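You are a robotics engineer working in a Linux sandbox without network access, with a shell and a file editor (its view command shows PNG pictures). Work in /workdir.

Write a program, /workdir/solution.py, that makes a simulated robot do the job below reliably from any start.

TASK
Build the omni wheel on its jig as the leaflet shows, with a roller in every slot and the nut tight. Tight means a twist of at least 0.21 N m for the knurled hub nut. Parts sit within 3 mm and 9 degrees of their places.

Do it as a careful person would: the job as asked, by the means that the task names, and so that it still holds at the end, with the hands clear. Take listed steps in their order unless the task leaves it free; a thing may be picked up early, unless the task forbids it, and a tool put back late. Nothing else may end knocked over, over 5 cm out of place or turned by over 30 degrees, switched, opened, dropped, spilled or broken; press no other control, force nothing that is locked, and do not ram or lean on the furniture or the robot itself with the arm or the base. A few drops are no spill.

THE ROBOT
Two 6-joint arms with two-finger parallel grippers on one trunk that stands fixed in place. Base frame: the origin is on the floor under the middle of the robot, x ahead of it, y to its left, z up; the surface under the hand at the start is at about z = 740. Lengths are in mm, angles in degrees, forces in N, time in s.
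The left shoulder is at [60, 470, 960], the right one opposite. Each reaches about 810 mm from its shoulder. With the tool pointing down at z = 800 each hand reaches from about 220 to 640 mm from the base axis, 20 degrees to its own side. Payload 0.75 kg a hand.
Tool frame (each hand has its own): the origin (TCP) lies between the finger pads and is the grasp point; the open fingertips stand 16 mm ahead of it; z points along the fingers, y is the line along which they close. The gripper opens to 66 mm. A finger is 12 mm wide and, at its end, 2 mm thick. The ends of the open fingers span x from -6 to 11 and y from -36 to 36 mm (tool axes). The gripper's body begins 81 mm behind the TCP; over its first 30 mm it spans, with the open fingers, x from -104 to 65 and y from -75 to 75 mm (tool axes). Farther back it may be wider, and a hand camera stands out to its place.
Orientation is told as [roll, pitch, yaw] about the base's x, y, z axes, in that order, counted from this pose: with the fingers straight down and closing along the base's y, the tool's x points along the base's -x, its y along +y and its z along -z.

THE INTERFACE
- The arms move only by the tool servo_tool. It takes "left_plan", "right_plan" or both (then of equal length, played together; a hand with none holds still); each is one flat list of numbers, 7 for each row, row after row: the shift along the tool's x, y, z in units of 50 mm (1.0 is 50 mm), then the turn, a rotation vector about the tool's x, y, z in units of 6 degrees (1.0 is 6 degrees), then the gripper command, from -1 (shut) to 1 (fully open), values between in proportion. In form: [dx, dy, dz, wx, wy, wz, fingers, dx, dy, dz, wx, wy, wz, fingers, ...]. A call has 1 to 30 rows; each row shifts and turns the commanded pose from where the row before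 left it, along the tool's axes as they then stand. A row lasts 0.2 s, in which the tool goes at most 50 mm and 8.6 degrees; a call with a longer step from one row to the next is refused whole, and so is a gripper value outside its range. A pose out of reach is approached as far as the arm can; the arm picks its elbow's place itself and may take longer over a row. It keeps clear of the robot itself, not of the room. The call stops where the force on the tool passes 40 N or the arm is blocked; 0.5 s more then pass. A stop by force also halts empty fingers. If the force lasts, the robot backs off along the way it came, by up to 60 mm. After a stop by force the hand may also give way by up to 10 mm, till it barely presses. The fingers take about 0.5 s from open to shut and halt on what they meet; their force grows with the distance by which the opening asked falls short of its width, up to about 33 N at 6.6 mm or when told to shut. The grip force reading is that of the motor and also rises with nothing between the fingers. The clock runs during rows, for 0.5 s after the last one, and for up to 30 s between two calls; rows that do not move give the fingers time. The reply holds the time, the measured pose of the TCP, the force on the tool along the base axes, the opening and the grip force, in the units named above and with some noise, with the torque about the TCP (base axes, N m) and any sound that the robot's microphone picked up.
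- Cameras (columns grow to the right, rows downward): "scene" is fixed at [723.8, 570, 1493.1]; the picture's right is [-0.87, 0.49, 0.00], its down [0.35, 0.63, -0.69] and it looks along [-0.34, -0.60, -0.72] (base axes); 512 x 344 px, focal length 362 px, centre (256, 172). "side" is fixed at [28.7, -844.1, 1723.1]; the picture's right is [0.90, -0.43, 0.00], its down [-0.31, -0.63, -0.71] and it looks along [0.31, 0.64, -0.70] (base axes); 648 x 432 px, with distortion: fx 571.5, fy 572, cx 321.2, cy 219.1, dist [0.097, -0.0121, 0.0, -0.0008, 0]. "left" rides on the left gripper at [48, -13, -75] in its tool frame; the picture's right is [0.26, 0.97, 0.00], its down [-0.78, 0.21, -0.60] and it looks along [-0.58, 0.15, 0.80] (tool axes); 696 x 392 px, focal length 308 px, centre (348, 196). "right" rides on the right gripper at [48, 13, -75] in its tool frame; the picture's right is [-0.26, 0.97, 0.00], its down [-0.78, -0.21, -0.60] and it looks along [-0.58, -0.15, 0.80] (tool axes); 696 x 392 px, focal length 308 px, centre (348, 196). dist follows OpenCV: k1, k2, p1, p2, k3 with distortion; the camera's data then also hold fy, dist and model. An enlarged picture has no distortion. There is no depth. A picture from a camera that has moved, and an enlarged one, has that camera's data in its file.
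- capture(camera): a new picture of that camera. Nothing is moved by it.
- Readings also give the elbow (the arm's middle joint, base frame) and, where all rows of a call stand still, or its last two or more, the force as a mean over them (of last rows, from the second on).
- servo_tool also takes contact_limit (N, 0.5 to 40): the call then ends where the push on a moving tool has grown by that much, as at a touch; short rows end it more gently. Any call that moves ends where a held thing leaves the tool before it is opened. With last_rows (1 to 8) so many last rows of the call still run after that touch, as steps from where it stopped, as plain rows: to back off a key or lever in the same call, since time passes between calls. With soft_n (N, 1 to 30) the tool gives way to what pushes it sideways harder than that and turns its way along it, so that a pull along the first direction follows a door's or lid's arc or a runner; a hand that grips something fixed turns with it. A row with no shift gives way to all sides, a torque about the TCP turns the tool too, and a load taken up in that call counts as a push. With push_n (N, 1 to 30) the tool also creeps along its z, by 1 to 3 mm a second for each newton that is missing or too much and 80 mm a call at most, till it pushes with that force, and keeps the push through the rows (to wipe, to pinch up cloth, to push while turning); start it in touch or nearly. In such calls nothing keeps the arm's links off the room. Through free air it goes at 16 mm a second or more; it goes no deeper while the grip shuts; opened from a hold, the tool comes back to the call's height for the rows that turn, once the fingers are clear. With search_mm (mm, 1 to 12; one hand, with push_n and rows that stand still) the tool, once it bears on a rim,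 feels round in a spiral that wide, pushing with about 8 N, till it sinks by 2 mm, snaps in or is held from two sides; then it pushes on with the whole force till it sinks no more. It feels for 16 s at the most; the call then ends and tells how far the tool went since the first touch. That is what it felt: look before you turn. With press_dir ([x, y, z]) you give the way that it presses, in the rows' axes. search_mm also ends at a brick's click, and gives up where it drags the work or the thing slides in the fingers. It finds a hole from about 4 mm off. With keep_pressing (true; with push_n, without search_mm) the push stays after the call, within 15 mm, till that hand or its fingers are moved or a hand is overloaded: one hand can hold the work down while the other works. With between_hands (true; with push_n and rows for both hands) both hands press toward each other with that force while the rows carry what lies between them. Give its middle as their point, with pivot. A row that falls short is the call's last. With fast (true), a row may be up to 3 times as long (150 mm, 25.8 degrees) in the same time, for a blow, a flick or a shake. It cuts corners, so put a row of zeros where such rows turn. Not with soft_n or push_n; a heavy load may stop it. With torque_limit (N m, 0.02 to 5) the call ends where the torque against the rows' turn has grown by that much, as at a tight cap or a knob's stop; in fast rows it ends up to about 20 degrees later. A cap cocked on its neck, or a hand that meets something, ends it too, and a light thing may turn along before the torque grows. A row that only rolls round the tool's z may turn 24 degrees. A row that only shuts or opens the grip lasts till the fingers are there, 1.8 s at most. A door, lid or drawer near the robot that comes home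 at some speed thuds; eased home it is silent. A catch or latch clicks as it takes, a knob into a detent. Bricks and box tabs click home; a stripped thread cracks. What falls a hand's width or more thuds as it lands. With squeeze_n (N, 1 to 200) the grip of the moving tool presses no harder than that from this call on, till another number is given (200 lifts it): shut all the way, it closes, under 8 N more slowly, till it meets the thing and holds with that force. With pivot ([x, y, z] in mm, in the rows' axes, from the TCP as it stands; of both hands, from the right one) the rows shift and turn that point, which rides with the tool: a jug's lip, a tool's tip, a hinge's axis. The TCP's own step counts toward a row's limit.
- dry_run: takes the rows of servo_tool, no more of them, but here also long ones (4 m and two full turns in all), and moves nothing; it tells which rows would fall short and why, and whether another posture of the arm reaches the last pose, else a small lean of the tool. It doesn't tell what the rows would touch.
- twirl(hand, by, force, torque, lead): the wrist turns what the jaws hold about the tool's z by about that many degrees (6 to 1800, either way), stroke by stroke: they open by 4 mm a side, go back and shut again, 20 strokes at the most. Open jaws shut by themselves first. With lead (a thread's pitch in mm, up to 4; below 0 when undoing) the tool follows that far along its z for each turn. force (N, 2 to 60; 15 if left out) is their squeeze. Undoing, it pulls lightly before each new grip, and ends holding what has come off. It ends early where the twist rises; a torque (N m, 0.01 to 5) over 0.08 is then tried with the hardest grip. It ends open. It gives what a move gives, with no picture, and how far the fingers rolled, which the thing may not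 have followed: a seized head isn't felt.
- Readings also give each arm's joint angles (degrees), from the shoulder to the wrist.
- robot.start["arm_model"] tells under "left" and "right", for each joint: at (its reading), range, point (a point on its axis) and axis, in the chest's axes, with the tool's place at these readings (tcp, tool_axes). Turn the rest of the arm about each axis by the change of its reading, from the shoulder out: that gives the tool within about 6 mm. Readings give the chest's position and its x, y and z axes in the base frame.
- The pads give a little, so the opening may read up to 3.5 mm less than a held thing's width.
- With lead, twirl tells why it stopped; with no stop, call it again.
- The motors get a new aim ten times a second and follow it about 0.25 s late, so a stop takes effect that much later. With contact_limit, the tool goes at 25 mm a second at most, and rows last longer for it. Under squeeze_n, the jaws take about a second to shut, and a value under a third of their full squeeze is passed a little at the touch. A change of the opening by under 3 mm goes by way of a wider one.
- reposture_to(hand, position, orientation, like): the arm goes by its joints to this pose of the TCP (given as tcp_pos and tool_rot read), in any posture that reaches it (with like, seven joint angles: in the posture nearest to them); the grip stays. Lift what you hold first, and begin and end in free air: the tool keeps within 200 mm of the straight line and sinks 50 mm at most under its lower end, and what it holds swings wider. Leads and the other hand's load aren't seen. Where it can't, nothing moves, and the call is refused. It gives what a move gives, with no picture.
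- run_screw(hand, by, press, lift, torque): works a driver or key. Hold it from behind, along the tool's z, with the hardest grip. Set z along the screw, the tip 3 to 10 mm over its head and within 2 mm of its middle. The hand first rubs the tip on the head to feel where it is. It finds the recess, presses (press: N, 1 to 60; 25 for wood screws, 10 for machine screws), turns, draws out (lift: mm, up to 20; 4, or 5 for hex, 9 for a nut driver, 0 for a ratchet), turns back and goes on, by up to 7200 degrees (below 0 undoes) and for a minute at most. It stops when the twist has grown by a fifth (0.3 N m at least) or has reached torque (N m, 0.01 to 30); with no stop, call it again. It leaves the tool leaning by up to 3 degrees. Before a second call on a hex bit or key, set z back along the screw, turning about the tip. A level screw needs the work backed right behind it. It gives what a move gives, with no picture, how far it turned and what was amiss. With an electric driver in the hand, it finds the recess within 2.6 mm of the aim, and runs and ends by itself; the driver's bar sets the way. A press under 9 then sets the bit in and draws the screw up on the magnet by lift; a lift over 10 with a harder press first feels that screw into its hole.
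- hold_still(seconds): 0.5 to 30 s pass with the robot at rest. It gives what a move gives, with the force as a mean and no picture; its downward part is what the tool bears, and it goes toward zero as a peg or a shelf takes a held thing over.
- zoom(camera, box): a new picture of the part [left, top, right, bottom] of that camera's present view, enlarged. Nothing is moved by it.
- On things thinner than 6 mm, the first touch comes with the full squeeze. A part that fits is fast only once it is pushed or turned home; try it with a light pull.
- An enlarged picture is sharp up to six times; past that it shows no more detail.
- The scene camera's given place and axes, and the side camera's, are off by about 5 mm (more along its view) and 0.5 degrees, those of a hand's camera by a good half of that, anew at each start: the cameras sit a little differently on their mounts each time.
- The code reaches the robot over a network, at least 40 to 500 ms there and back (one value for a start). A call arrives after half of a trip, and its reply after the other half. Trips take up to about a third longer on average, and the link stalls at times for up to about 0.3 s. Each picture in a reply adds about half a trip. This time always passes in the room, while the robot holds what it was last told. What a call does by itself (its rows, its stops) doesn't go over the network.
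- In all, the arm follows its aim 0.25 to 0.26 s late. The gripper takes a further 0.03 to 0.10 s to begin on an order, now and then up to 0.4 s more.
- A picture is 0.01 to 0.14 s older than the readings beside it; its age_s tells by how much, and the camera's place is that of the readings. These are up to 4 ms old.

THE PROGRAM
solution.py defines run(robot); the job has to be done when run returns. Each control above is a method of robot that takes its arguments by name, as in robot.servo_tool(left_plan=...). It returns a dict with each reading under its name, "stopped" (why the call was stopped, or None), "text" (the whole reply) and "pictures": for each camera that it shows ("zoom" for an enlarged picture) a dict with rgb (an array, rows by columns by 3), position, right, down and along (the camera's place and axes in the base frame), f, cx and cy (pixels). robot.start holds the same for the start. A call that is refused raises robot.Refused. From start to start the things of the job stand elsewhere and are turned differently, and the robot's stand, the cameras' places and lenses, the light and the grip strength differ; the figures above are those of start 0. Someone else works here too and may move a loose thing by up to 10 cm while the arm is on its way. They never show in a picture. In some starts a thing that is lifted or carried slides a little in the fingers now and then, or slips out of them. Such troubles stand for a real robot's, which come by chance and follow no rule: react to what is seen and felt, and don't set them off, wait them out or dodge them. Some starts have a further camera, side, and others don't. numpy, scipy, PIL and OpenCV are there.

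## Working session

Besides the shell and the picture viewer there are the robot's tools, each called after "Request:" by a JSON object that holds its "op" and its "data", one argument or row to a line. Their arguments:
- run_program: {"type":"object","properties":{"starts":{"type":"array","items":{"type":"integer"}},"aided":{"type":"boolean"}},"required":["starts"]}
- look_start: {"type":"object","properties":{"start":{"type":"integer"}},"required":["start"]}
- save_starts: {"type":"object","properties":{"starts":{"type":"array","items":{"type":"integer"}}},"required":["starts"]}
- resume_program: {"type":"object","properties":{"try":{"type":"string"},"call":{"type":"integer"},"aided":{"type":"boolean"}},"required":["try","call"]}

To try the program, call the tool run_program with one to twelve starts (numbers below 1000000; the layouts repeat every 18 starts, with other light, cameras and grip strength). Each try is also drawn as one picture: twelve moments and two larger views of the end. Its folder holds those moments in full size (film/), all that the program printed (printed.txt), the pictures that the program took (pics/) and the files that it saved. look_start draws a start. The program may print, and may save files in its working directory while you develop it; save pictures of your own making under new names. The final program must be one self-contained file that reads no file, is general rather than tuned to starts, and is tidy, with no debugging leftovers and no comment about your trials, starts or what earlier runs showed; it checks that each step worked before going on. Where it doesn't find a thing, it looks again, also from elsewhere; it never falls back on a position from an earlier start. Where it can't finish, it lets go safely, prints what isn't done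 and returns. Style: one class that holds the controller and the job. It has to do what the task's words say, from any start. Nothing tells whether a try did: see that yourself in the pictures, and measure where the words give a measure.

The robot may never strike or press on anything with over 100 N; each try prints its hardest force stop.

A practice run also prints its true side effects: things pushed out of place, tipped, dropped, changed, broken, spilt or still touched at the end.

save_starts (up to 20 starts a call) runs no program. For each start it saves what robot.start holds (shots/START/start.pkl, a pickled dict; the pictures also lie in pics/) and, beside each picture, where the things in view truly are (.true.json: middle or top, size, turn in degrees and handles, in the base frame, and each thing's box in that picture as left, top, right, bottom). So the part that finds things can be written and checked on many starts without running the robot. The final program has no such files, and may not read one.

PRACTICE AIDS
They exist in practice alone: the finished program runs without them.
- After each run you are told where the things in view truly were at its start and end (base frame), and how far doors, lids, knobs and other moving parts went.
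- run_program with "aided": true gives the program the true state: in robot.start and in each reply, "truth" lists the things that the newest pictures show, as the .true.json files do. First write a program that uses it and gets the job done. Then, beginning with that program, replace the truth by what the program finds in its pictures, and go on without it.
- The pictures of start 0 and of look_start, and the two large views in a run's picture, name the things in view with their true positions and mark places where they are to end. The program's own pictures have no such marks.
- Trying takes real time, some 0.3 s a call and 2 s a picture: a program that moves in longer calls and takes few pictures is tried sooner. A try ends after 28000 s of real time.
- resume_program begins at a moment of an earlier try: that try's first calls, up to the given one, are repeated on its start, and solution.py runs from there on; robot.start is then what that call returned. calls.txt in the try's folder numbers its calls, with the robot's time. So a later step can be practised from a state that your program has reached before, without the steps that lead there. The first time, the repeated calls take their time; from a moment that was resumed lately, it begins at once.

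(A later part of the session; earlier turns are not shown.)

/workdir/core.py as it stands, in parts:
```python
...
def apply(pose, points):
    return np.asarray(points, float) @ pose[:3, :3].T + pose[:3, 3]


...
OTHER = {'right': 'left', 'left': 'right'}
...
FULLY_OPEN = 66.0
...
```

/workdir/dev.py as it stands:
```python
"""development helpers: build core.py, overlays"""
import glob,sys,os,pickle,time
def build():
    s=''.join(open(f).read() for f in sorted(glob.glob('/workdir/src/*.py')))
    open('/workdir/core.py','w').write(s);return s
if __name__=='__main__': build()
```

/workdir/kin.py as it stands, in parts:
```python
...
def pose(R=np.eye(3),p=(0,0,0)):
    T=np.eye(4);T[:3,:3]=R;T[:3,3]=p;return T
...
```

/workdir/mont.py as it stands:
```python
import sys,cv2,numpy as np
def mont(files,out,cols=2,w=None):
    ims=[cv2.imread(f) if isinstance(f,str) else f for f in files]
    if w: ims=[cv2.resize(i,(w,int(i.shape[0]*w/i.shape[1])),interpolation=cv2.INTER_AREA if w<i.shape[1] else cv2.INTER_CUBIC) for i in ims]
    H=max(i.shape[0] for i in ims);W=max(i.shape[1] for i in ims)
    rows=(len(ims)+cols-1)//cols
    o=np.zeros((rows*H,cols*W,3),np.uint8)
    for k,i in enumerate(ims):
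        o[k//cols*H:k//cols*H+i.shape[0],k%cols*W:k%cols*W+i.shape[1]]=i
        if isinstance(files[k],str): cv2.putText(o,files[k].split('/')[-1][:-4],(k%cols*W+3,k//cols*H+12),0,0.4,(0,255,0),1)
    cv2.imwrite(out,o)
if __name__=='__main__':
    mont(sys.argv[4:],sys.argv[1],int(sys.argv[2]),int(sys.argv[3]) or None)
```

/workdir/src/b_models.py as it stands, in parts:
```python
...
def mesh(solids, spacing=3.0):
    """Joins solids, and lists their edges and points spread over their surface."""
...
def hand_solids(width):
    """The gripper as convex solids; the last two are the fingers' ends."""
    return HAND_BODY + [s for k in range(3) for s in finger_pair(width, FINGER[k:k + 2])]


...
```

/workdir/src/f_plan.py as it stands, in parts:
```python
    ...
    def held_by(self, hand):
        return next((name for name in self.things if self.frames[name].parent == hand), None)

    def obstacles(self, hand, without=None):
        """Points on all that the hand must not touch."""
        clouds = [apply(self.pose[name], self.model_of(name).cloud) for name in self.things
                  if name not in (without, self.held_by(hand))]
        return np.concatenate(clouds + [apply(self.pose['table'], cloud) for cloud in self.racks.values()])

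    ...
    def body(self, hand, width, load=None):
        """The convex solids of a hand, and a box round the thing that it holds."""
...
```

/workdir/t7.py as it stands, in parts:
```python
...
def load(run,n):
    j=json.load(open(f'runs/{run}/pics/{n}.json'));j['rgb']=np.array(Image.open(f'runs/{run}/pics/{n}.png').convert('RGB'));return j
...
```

Request:
{"op": "run_program", "data": {
  "starts": [0],
  "aided": true
}}

```text
start 0: the program ran to its end; ended at 3 s after 2 calls; force stops 0; side effects: none; picture: runs/013_start0/film.png
truly, at the start (base frame, mm): hexagon hub middle [530.0, -151.0, 773.0], turned -61.0 degrees; slotted plate middle [632.0, 239.0, 748.0], turned -87.0 degrees; spoked plate middle [648.0, -215.0, 750.0], turned -104.0 degrees; clamp collar middle [387.0, 38.0, 744.0], turned -128.0 degrees; rubber roller middle [393.0, 314.0, 756.0], turned -130.0 degrees; rubber roller middle [363.0, 277.0, 756.0], turned -130.0 degrees; rubber roller middle [332.0, 240.0, 756.0], turned -130.0 degrees; rubber roller middle [437.0, 278.0, 756.0], turned -130.0 degrees; rubber roller middle [406.0, 241.0, 756.0], turned -130.0 degrees; rubber roller middle [375.0, 204.0, 756.0], turned -130.0 degrees; rubber roller middle [445.0, -241.0, 756.0], turned -116.0 degrees; rubber roller middle [424.0, -285.0, 756.0], turned -116.0 degrees; rubber roller middle [403.0, -328.0, 756.0], turned -116.0 degrees; rubber roller middle [495.0, -266.0, 756.0], turned -116.0 degrees; rubber roller middle [474.0, -309.0, 756.0], turned -116.0 degrees; rubber roller middle [454.0, -352.0, 756.0], turned -116.0 degrees
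truly, at the end (base frame, mm): hexagon hub middle [530.0, -151.0, 773.0], turned -61.0 degrees; slotted plate middle [632.0, 239.0, 748.0], turned -87.0 degrees; spoked plate middle [648.0, -215.0, 750.0], turned -104.0 degrees; clamp collar middle [387.0, 38.0, 744.0], turned -128.0 degrees; rubber roller middle [393.0, 314.0, 756.0], turned -130.0 degrees; rubber roller middle [363.0, 277.0, 756.0], turned -130.0 degrees; rubber roller middle [332.0, 240.0, 756.0], turned -130.0 degrees; rubber roller middle [437.0, 278.0, 756.0], turned -130.0 degrees; rubber roller middle [406.0, 241.0, 756.0], turned -130.0 degrees; rubber roller middle [375.0, 204.0, 756.0], turned -130.0 degrees; rubber roller middle [445.0, -241.0, 756.0], turned -116.0 degrees; rubber roller middle [424.0, -285.0, 756.0], turned -116.0 degrees; rubber roller middle [403.0, -328.0, 756.0], turned -116.0 degrees; rubber roller middle [495.0, -266.0, 756.0], turned -116.0 degrees; rubber roller middle [474.0, -309.0, 756.0], turned -116.0 degrees; rubber roller middle [454.0, -352.0, 756.0], turned -116.0 degrees
^^^^^^^^^^^^^^^^^^^^^^^^^^^^^^^^^^^^^^^^^^^^^^^^^^^^^^^^^^^^^^^
  File "/workdir/core.py", line 932, in travel
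    solids, points = self.body(hand, arm.width, self.held_by(hand)), self.obstacles(hand)
                                                                     ~~~~~~~~~~~~~~^^^^^^
  File "/workdir/core.py", line 903, in obstacles
    return np.concatenate(clouds + [apply(self.pose['table'], cloud) for cloud in self.racks.values()])
           ~~~~~~~~~~~~~~^^^^^^^^^^^^^^^^^^^^^^^^^^^^^^^^^^^^^^^^^^^^^^^^^^^^^^^^^^^^^^^^^^^^^^^^^^^^^^
ValueError: need at least one array to concatenate
```

```bash
cd /workdir && python3 - <<'EOF'
s=open('src/f_plan.py').read()
s=s.replace('''        return np.concatenate(clouds + [apply(self.pose['table'], cloud) for cloud in self.racks.values()])
''','''        clouds += [apply(self.pose['table'], cloud) for cloud in self.racks.values()]
        return np.concatenate([np.zeros((0, 3))] + clouds)
''')
s=s.replace('''        solids, points = self.body(hand, arm.width, self.held_by(hand)), self.obstacles(hand)
''','''        solids = self.body(hand, max(arm.width, (arm.grip + 1) * FULLY_OPEN / 2), self.held_by(hand))
        other = mesh(hand_solids(self.arms[OTHER[hand]].width), spacing=12).cloud
        points = np.r_[self.obstacles(hand), apply(self.pose[OTHER[hand]], other)]
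''')
open('src/f_plan.py','w').write(s)
EOF
python3 dev.py
```

```text
(no output)
```

Request:
{"op": "run_program", "data": {
  "starts": [0],
  "aided": true
}}

```text
start 0: the program ran to its end; ended at 256 s after 141 calls; force stops 0; side effects: none; picture: runs/014_start0/film.png
truly, at the start (base frame, mm): hexagon hub middle [530.0, -151.0, 773.0], turned -61.0 degrees; slotted plate middle [632.0, 239.0, 748.0], turned -87.0 degrees; spoked plate middle [648.0, -215.0, 750.0], turned -104.0 degrees; clamp collar middle [387.0, 38.0, 744.0], turned -128.0 degrees; rubber roller middle [393.0, 314.0, 756.0], turned -130.0 degrees; rubber roller middle [363.0, 277.0, 756.0], turned -130.0 degrees; rubber roller middle [332.0, 240.0, 756.0], turned -130.0 degrees; rubber roller middle [437.0, 278.0, 756.0], turned -130.0 degrees; rubber roller middle [406.0, 241.0, 756.0], turned -130.0 degrees; rubber roller middle [375.0, 204.0, 756.0], turned -130.0 degrees; rubber roller middle [445.0, -241.0, 756.0], turned -116.0 degrees; rubber roller middle [424.0, -285.0, 756.0], turned -116.0 degrees; rubber roller middle [403.0, -328.0, 756.0], turned -116.0 degrees; rubber roller middle [495.0, -266.0, 756.0], turned -116.0 degrees; rubber roller middle [474.0, -309.0, 756.0], turned -116.0 degrees; rubber roller middle [454.0, -352.0, 756.0], turned -116.0 degrees
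truly, at the end (base frame, mm): hexagon hub middle [565.0, 0.0, 782.0], turned -30.0 degrees; slotted plate middle [565.0, 1.0, 767.0], turned -149.0 degrees; spoked plate middle [648.0, -215.0, 750.0], turned -104.0 degrees; clamp collar middle [387.0, 38.0, 744.0], turned -128.0 degrees; rubber roller middle [393.0, 314.0, 756.0], turned -130.0 degrees; rubber roller middle [363.0, 277.0, 756.0], turned -130.0 degrees; rubber roller middle [332.0, 240.0, 756.0], turned -130.0 degrees; rubber roller middle [437.0, 278.0, 756.0], turned -130.0 degrees; rubber roller middle [406.0, 241.0, 756.0], turned -130.0 degrees; rubber roller middle [375.0, 204.0, 756.0], turned -130.0 degrees; rubber roller middle [442.0, -242.0, 756.0], turned -116.0 degrees; rubber roller middle [592.0, -43.0, 771.0], turned -149.0 degrees; rubber roller middle [566.0, -51.0, 771.0], turned 1.0 degrees; rubber roller middle [494.0, -266.0, 756.0], turned -116.0 degrees; rubber roller middle [472.0, -309.0, 756.0], turned -116.0 degrees; rubber roller middle [451.0, -352.0, 756.0], turned -116.0 degrees
```

```bash
cd /workdir; cat runs/014_start0/log.txt | grep -v "recognise roller" | cut -c1-200
```

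```text
4 recognise jig [590.00 12.00] 0.81 0.71 0.21
4 recognise spoked plate [646.00 -222.00] 0.74 1.00 0.82
4 recognise hub [526.00 -154.00] 0.77 1.00 0.70
4 recognise collar [386.00 34.00] 0.91 1.00 0.64
4 recognise nut [468.00 -74.00] 0.91 1.00 0.96
8 recognise slotted plate [634.00 228.00] 0.70 0.99 0.83
10 refine {jig:0.81}
18 refine {jig:0.85}
18 checkpoint hub
18 plan right hub 5.26 30.00 [43.60 42.21 89.94 -52.32 29.61 88.49]
20 locate hub 0.72 0.73 0.67
21 settle 0 0.96
22 settle 0 0.64
22 grasp [-1.16 -0.39 -1.35 0.08 -0.06 0.20]
24 shut 15.20 12.80
29 refine {jig:0.75 hub:0.77}
29 in hand [0.32 0.04 1.22 0.21 -0.95 -0.08] 0.30
37 settle 7 0.83
38 gate 9.60 10.67 [-5.52 0.91 -4.60 -0.43 -1.00 -0.08] [-6.30 -6.80 3.30]
41 refine {jig:0.74 hub:0.77}
41 in hand [-0.08 -0.06 0.07 -0.05 -0.04 -0.05] 0.29
47 settle 5 0.55
48 gate 9.60 2.96 [0.14 -0.31 0.68 -0.57 0.05 0.04] [-10.70 -10.70 3.20]
49 down 1.56 [-1.19 -0.35 -1.07 -0.61 0.04 0.12]
55 refine {jig:0.67 hub:0.78}
55 seated hub [0.49 0.18 1.43 -0.27 -0.58 0.16]
55 checkpoint slotted plate
56 plan left slotted plate 5.27 43.20 [-32.99 57.80 60.58 42.20 51.99 -89.96]
58 locate slotted plate 0.84 0.55 0.92
59 settle 0 0.94
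63 settle 3 1.09
63 grasp [-0.78 0.41 0.57 0.26 -0.42 -0.49]
65 shut 28.80 13.10
70 refine {jig:0.82 hub:0.82 slotted plate:0.83}
70 in hand [-0.53 0.06 -1.71 -0.36 0.22 -0.06] 0.67
72 settle 1 0.59
73 gate 57 51.55 [-0.15 0.21 -0.50 0.20 -0.46 0.13] [0.60 -2.00 2.10]
78 settle 4 0.29
79 gate 35 31.25 [-1.85 -0.79 -1.35 -0.09 -0.57 0.20] [-2.80 4.00 1.40]
80 down 3.86 [-2.52 -1.00 -2.84 -0.12 -0.59 -0.04]
86 refine {jig:0.83 hub:0.57 slotted plate:0.83}
86 seated slotted plate [0.24 -0.07 0.39 -0.15 0.08 0.06]
86 checkpoint roller at -90 degrees
87 plan right roller 4 4.49 34.00 [30.70 36.40 99.33 -14.03 63.19 -24.10]
89 locate roller 4 0.75 1.00 0.80
94 settle 4 0.53
95 settle 0 0.64
95 grasp [0.99 -0.67 -1.33 -0.55 -0.38 -0.14]
97 shut 18.80 12.40
102 refine {jig:0.78 slotted plate:0.86 hub:0.72 roller 4:0.79}
102 in hand [-2.18 0.06 0.19 0.22 -0.02 0.16] 0.25
104 settle 1 0.47
105 gate 9 2.73 [-0.38 0.46 0.02 0.16 0.07 0.16] [-7.30 -4.80 2.90]
106 down 0.22 [-0.21 0.32 -0.41 0.26 0.07 0.16]
112 refine {jig:0.93 slotted plate:0.77 hub:0.65 roller 4:0.76}
112 seated roller 4 [-0.24 -0.04 -0.23 0.65 0.20 -0.13]
112 checkpoint roller at -60 degrees
112 plan right roller 1 3.38 34.00 [15.67 24.96 127.43 77.71 21.63 -119.55]
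114 locate roller 1 0.68 1.00 0.72
116 settle 1 0.73
118 settle 1 0.56
118 grasp [-0.09 -0.23 0.75 -0.13 0.32 -0.23]
120 shut 18.60 13.40
125 refine {jig:0.92 slotted plate:0.85 hub:0.66 roller 1:0.69}
125 in hand [-0.58 -0.03 0.86 0.12 0.10 -0.27] 0.21
133 settle 7 2.77
134 gate 9 4.81 [0.19 0.70 -2.00 -0.62 -0.23 -0.12] [-5.40 -2.50 2.50]
135 down 1.03 [0.74 0.34 -1.54 -0.53 -0.24 -0.12]
141 refine {jig:0.34 slotted plate:0.47 hub:0.73 roller 1:0.70}
141 seated roller 1 [0.45 0.74 -0.78 0.15 0.34 0.56]
141 checkpoint end, cpu 74.65
```

```bash
cd /workdir && ls runs/014_start0/o | tr '\n' ' '; python3 mont.py v/a.png 3 660 $(ls runs/014_start0/o/*.jpg | sed -n 3,20p)
```

```text
0010_refine_right.jpg 0018_refine_left.jpg 0020_locate_right.jpg 0023_grasp_right.jpg 0025_shut_right.jpg 0029_refine_left.jpg 0029_refine_right.jpg 0041_refine_left.jpg 0041_refine_right.jpg 0050_down_right.jpg 0051_down_left.jpg 0055_refine_left.jpg 0055_refine_right.jpg 0058_locate_left.jpg 0064_grasp_left.jpg 0066_shut_left.jpg 0070_refine_left.jpg 0070_refine_right.jpg 0081_down_right.jpg 0082_down_left.jpg 0086_refine_left.jpg 0086_refine_right.jpg 0089_locate_right.jpg 0096_grasp_right.jpg 0098_shut_right.jpg 0102_refine_left.jpg 0102_refine_right.jpg 0107_down_right.jpg 0108_down_left.jpg 0112_refine_left.jpg 0112_refine_right.jpg 0114_locate_right.jpg 0119_grasp_right.jpg 0121_shut_right.jpg 0125_refine_left.jpg 0125_refine_right.jpg 0136_down_right.jpg 0137_down_left.jpg 0141_refine_left.jpg 0141_refine_right.jpg 
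```

View /workdir/v/a.png

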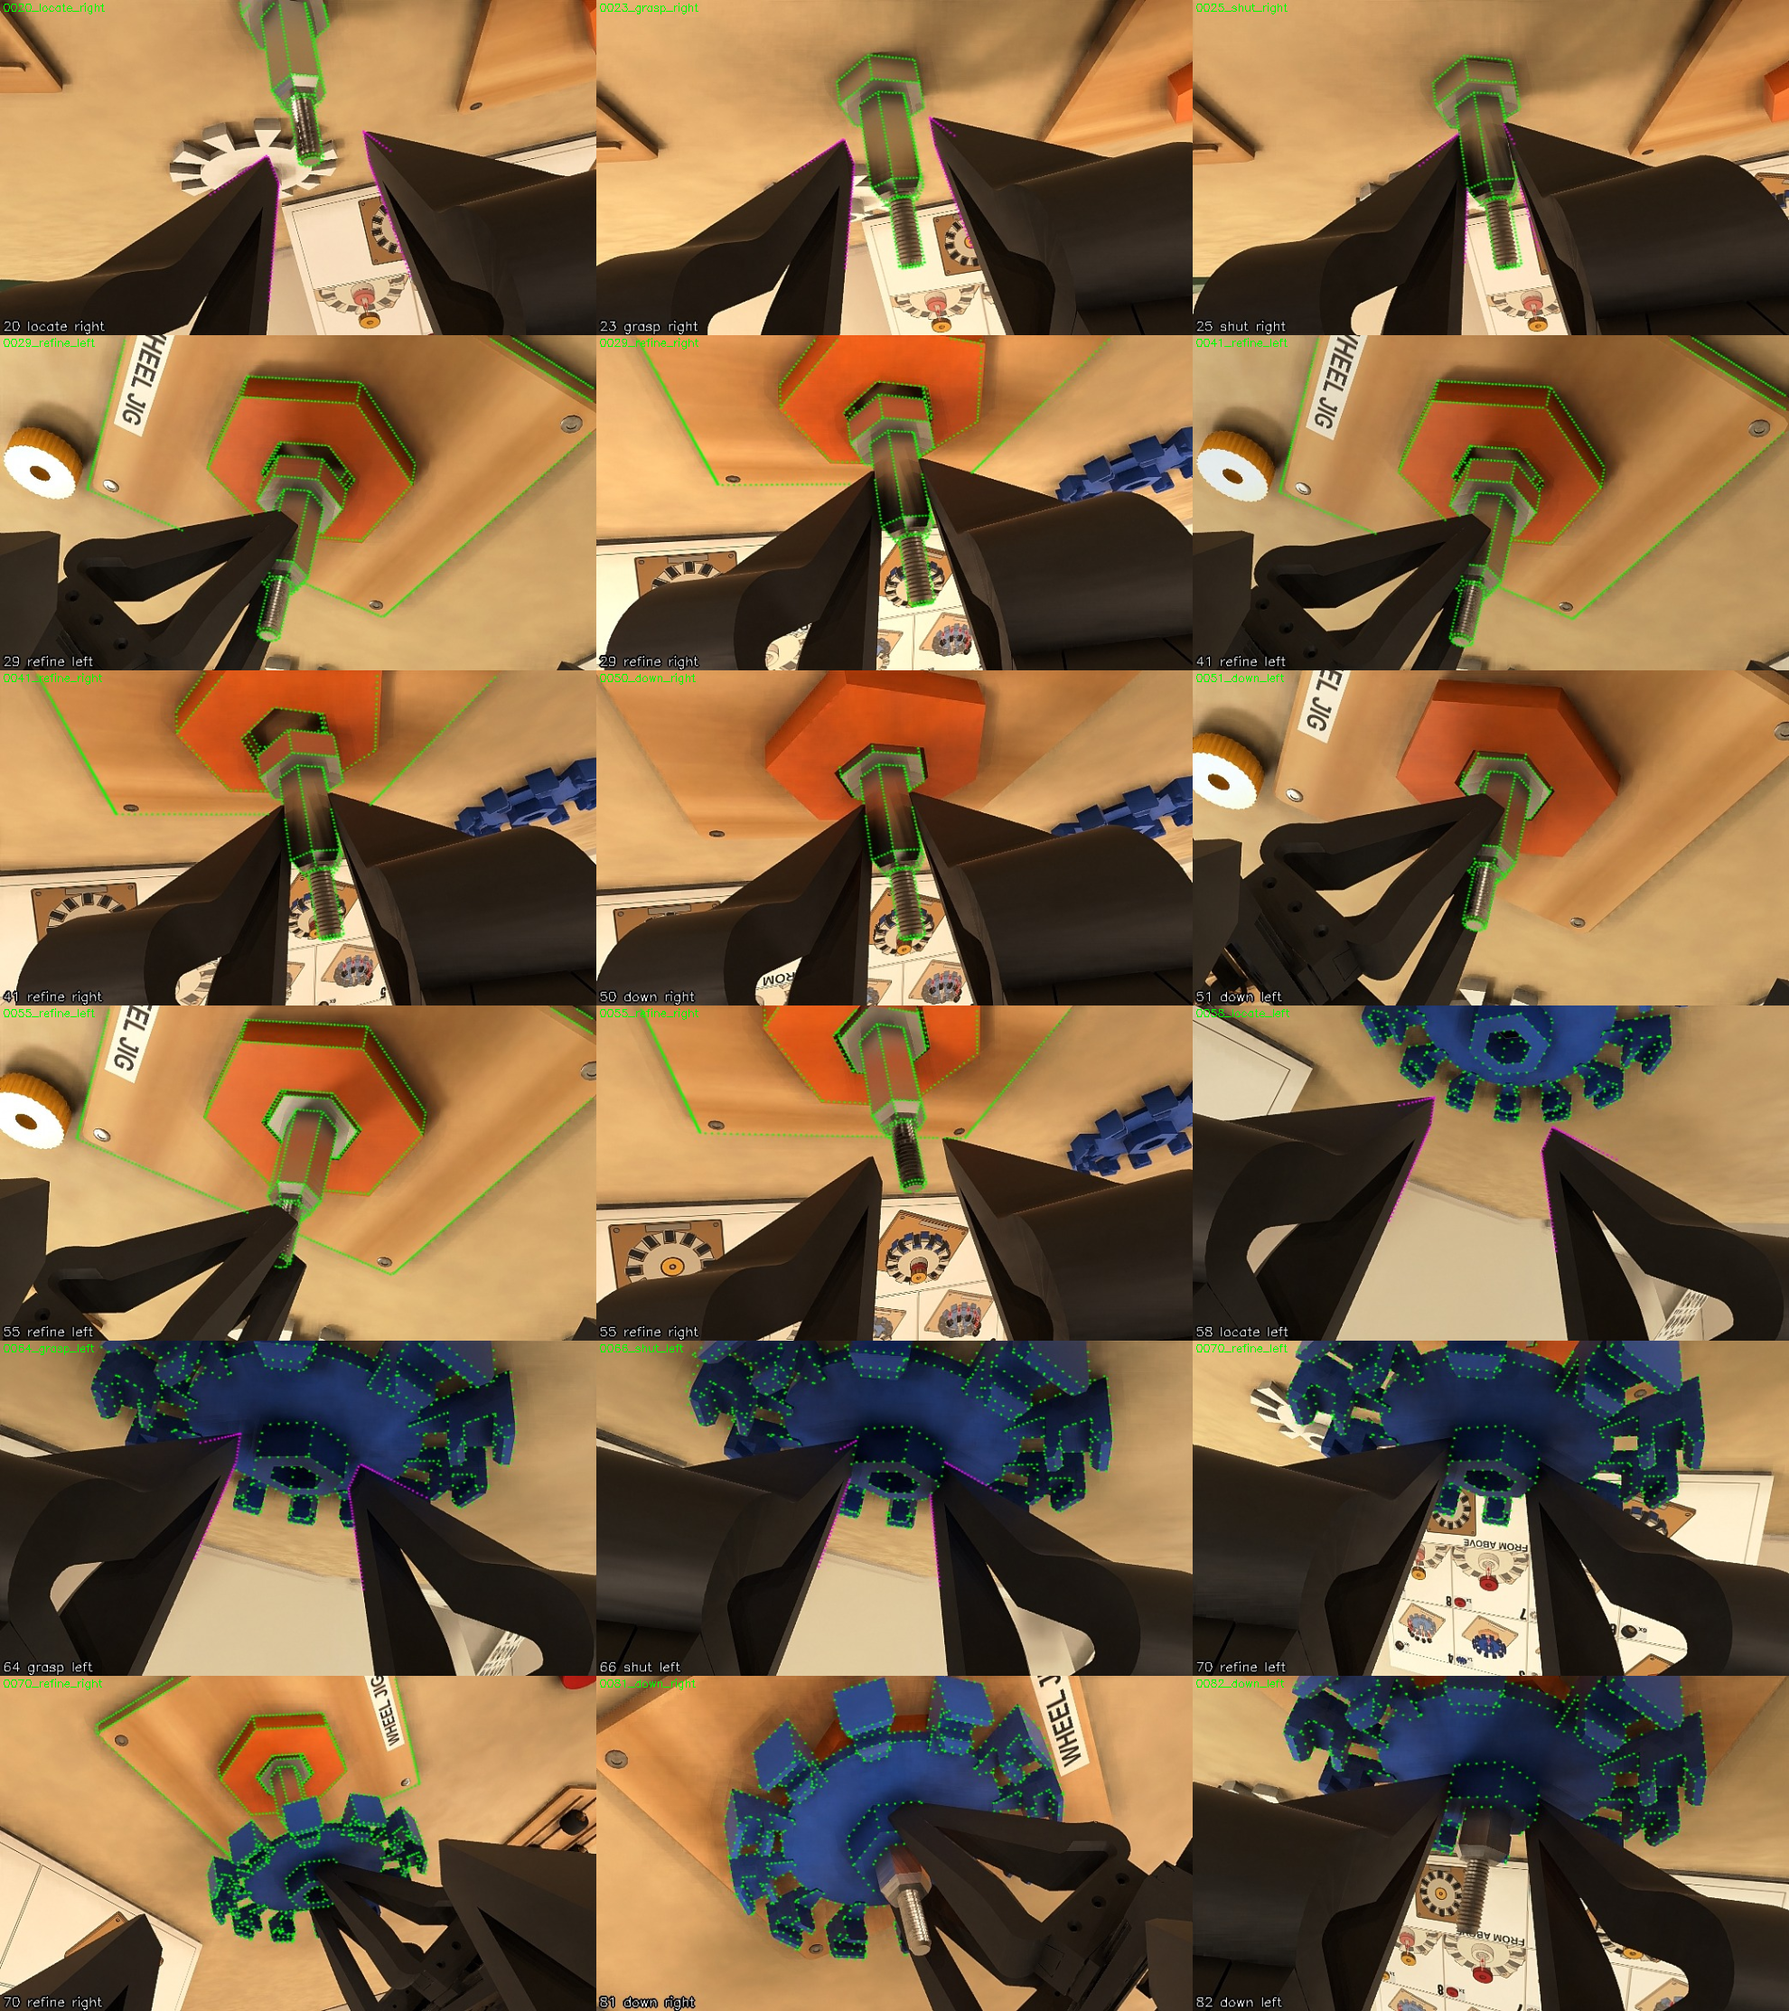

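```bash
cd /workdir && python3 mont.py v/a.png 3 620 $(ls runs/014_start0/o/*.jpg | sed -n 23,40p); cat > t9.py <<'EOF'
from dbg import *
import sys
run=sys.argv[1];lo,hi=int(sys.argv[2]),int(sys.argv[3])
st,log=pickle.load(open(f'runs/{run}/log.pkl','rb'))
for n,k,a,r in log:
    if lo<=n<=hi and k=='servo_tool':
        h='left' if 'left_plan' in a else 'right';P=np.reshape(a[h+'_plan'],(-1,7))
        print(n,h[0],len(P),'cmd',(P[:,:6].sum(0)*[50,50,50,6,6,6]).round(1),'tcp',r[h+'_tcp_pos'],r[h+'_tool_rot'],'F',r[h+'_contact_force'],r[h+'_wrist_torque'],'w',r[h+'_width'],np.array(r[h+'_joint angles'])[[0,1,3,4,5,6]].round(0),r['stopped'] or '')
EOF
python3 t9.py 014_start0 112 139
```

```text
113 r 25 cmd [ 100.9  216.7 -114.5    1.4  -17.5  116.3] tcp [418.4, -296.5, 808.5] [-1.7, -30.7, 63.2] F [4.7, 2.8, -4.2] [0.0, 0.0, 0.12] w 33.8 [  16.   18.  128.   62.   24. -103.] 
115 r 5 cmd [18.5  3.2 27.7 -0.9  0.8 -0.1] tcp [417.4, -297.3, 782.4] [-1.5, -30.6, 63.1] F [0.2, 0.9, 3.5] [0.06, 0.06, 0.02] w 33.8 [  16.   22.  128.   72.   22. -114.] 
116 r 2 cmd [-8.2 -1.6  0.6  0.1 -0.7 -0.7] tcp [419.5, -295.5, 782.5] [-1.6, -30.8, 63.4] F [-3.2, -1.9, 3.1] [-0.07, -0.02, 0.08] w 33.8 [  16.   23.  127.   72.   22. -114.] 
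117 r 4 cmd [ 7.6  0.4 11.4 -0.1  0.2  0. ] tcp [419.8, -294.9, 769.9] [-1.3, -31.0, 63.0] F [-3.0, -1.1, 3.5] [0.05, 0.04, 0.02] w 33.8 [  16.   25.  127.   78.   22. -120.] 
118 r 2 cmd [ 7.6  2.  -0.3 -0.3  0.5  0.9] tcp [418.7, -295.3, 767.7] [-1.2, -30.7, 63.1] F [0.2, 0.8, 1.2] [0.0, -0.03, -0.05] w 33.8 [  16.   25.  127.   78.   22. -120.] 
120 r 5 cmd [-0. -0.  0.  0.  0.  0.] tcp [417.6, -295.7, 767.2] [-1.1, -30.9, 63.0] F [-0.9, 0.0, 2.1] [-0.1, -0.05, -0.09] w 18.6 [  15.   25.  128.   79.   22. -121.] 
122 r 5 cmd [-18.4  -1.5 -25.    0.6  -1.   -0.5] tcp [418.4, -295.6, 790.4] [-1.3, -31.1, 63.2] F [3.8, 1.7, -5.4] [-0.08, -0.11, -0.06] w 18.6 [  15.   21.  128.   70.   23. -112.] 
123 r 26 cmd [-224.1   29.2  177.7   -9.1  -11.1   44.9] tcp [590.6, -53.5, 801.1] [36.4, -27.9, 10.0] F [-10.5, -5.7, 2.6] [0.04, -0.06, 0.01] w 18.6 [ 31.  58.  58.  46.  36. -20.] 
126 r 2 cmd [-0.5 -7.   1.4 -0.1 -0.6  0.3] tcp [591.2, -51.4, 799.9] [37.2, -28.3, 9.6] F [-3.7, -1.5, 3.0] [-0.05, 0.07, 0.07] w 18.6 [ 31.  58.  58.  48.  35. -21.] 
127 r 2 cmd [ 0.4 -1.1  0.2  0.  -0.1  0.2] tcp [591.5, -52.3, 797.8] [37.2, -28.2, 9.6] F [-4.1, -2.1, 2.4] [-0.03, 0.07, 0.03] w 18.6 [ 31.  58.  58.  48.  35. -21.] 
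128 r 2 cmd [ 0.1 -0.5  0.  -0.1  0.   0. ] tcp [591.8, -51.9, 798.2] [37.4, -28.2, 9.4] F [0.4, 0.8, 1.9] [-0.05, 0.06, 0.02] w 18.6 [ 31.  58.  58.  48.  35. -21.] 
129 r 2 cmd [ 0.3 -0.6  0.  -0.   0.   0.1] tcp [592.4, -53.1, 797.3] [37.4, -28.2, 9.3] F [-2.9, 0.1, 1.7] [-0.03, 0.03, -0.01] w 18.6 [ 31.  58.  58.  48.  35. -22.] 
130 r 2 cmd [ 0.3 -0.1 -0.  -0.   0.   0. ] tcp [592.5, -53.2, 797.2] [37.4, -28.2, 9.3] F [-2.0, -0.2, 2.8] [-0.05, 0.06, 0.03] w 18.6 [ 31.  58.  58.  48.  35. -22.] 
131 r 2 cmd [ 0.2  0.  -0.  -0.   0.1  0. ] tcp [592.5, -53.3, 797.0] [37.4, -28.2, 9.3] F [-2.2, -0.8, 1.7] [-0.05, 0.01, 0.01] w 18.6 [ 31.  58.  58.  48.  35. -22.] 
132 r 2 cmd [ 0.2  0.1 -0.1 -0.   0.   0. ] tcp [592.7, -53.2, 797.1] [37.4, -28.3, 9.3] F [2.3, 1.4, 2.0] [-0.06, 0.1, 0.06] w 18.6 [ 31.  58.  58.  48.  35. -22.] 
133 r 2 cmd [ 5.6 -2.6  1.4  0.2  0.7  0.3] tcp [589.7, -55.0, 793.1] [37.3, -27.5, 9.6] F [3.6, 2.7, 1.4] [-0.03, 0.1, 0.0] w 18.6 [ 31.  58.  58.  48.  36. -22.] 
134 r 3 cmd [ 0.8  3.5  6.5 -0.6 -0.5 -0.7] tcp [590.9, -54.3, 789.7] [37.7, -28.0, 9.3] F [-5.4, -2.5, 2.5] [-0.04, 0.1, 0.05] w 18.6 [ 31.  59.  58.  50.  35. -23.] 
135 r 2 cmd [ 1.5 -1.7  1.9 -0.1 -0.2  0. ] tcp [590.7, -54.4, 785.9] [37.6, -28.0, 9.3] F [-5.2, -2.7, 2.7] [-0.05, 0.07, 0.09] w 18.6 [ 31.  59.  58.  50.  34. -24.] 
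138 r 2 cmd [-0.  0. -0.  0.  0. -0.] tcp [591.0, -53.7, 786.2] [37.9, -28.0, 9.0] F [-0.3, -0.2, 3.1] [-0.04, 0.07, 0.09] w 25.5 [ 31.  59.  58.  50.  34. -24.] 
139 r 5 cmd [-24.2  19.7 -33.3  -0.8  -1.5   0.2] tcp [590.1, -54.8, 815.3] [38.6, -28.0, 8.7] F [11.0, 7.0, -5.1] [-0.02, -0.06, -0.08] w 25.5 [ 30.  56.  59.  49.  36. -22.] 
```

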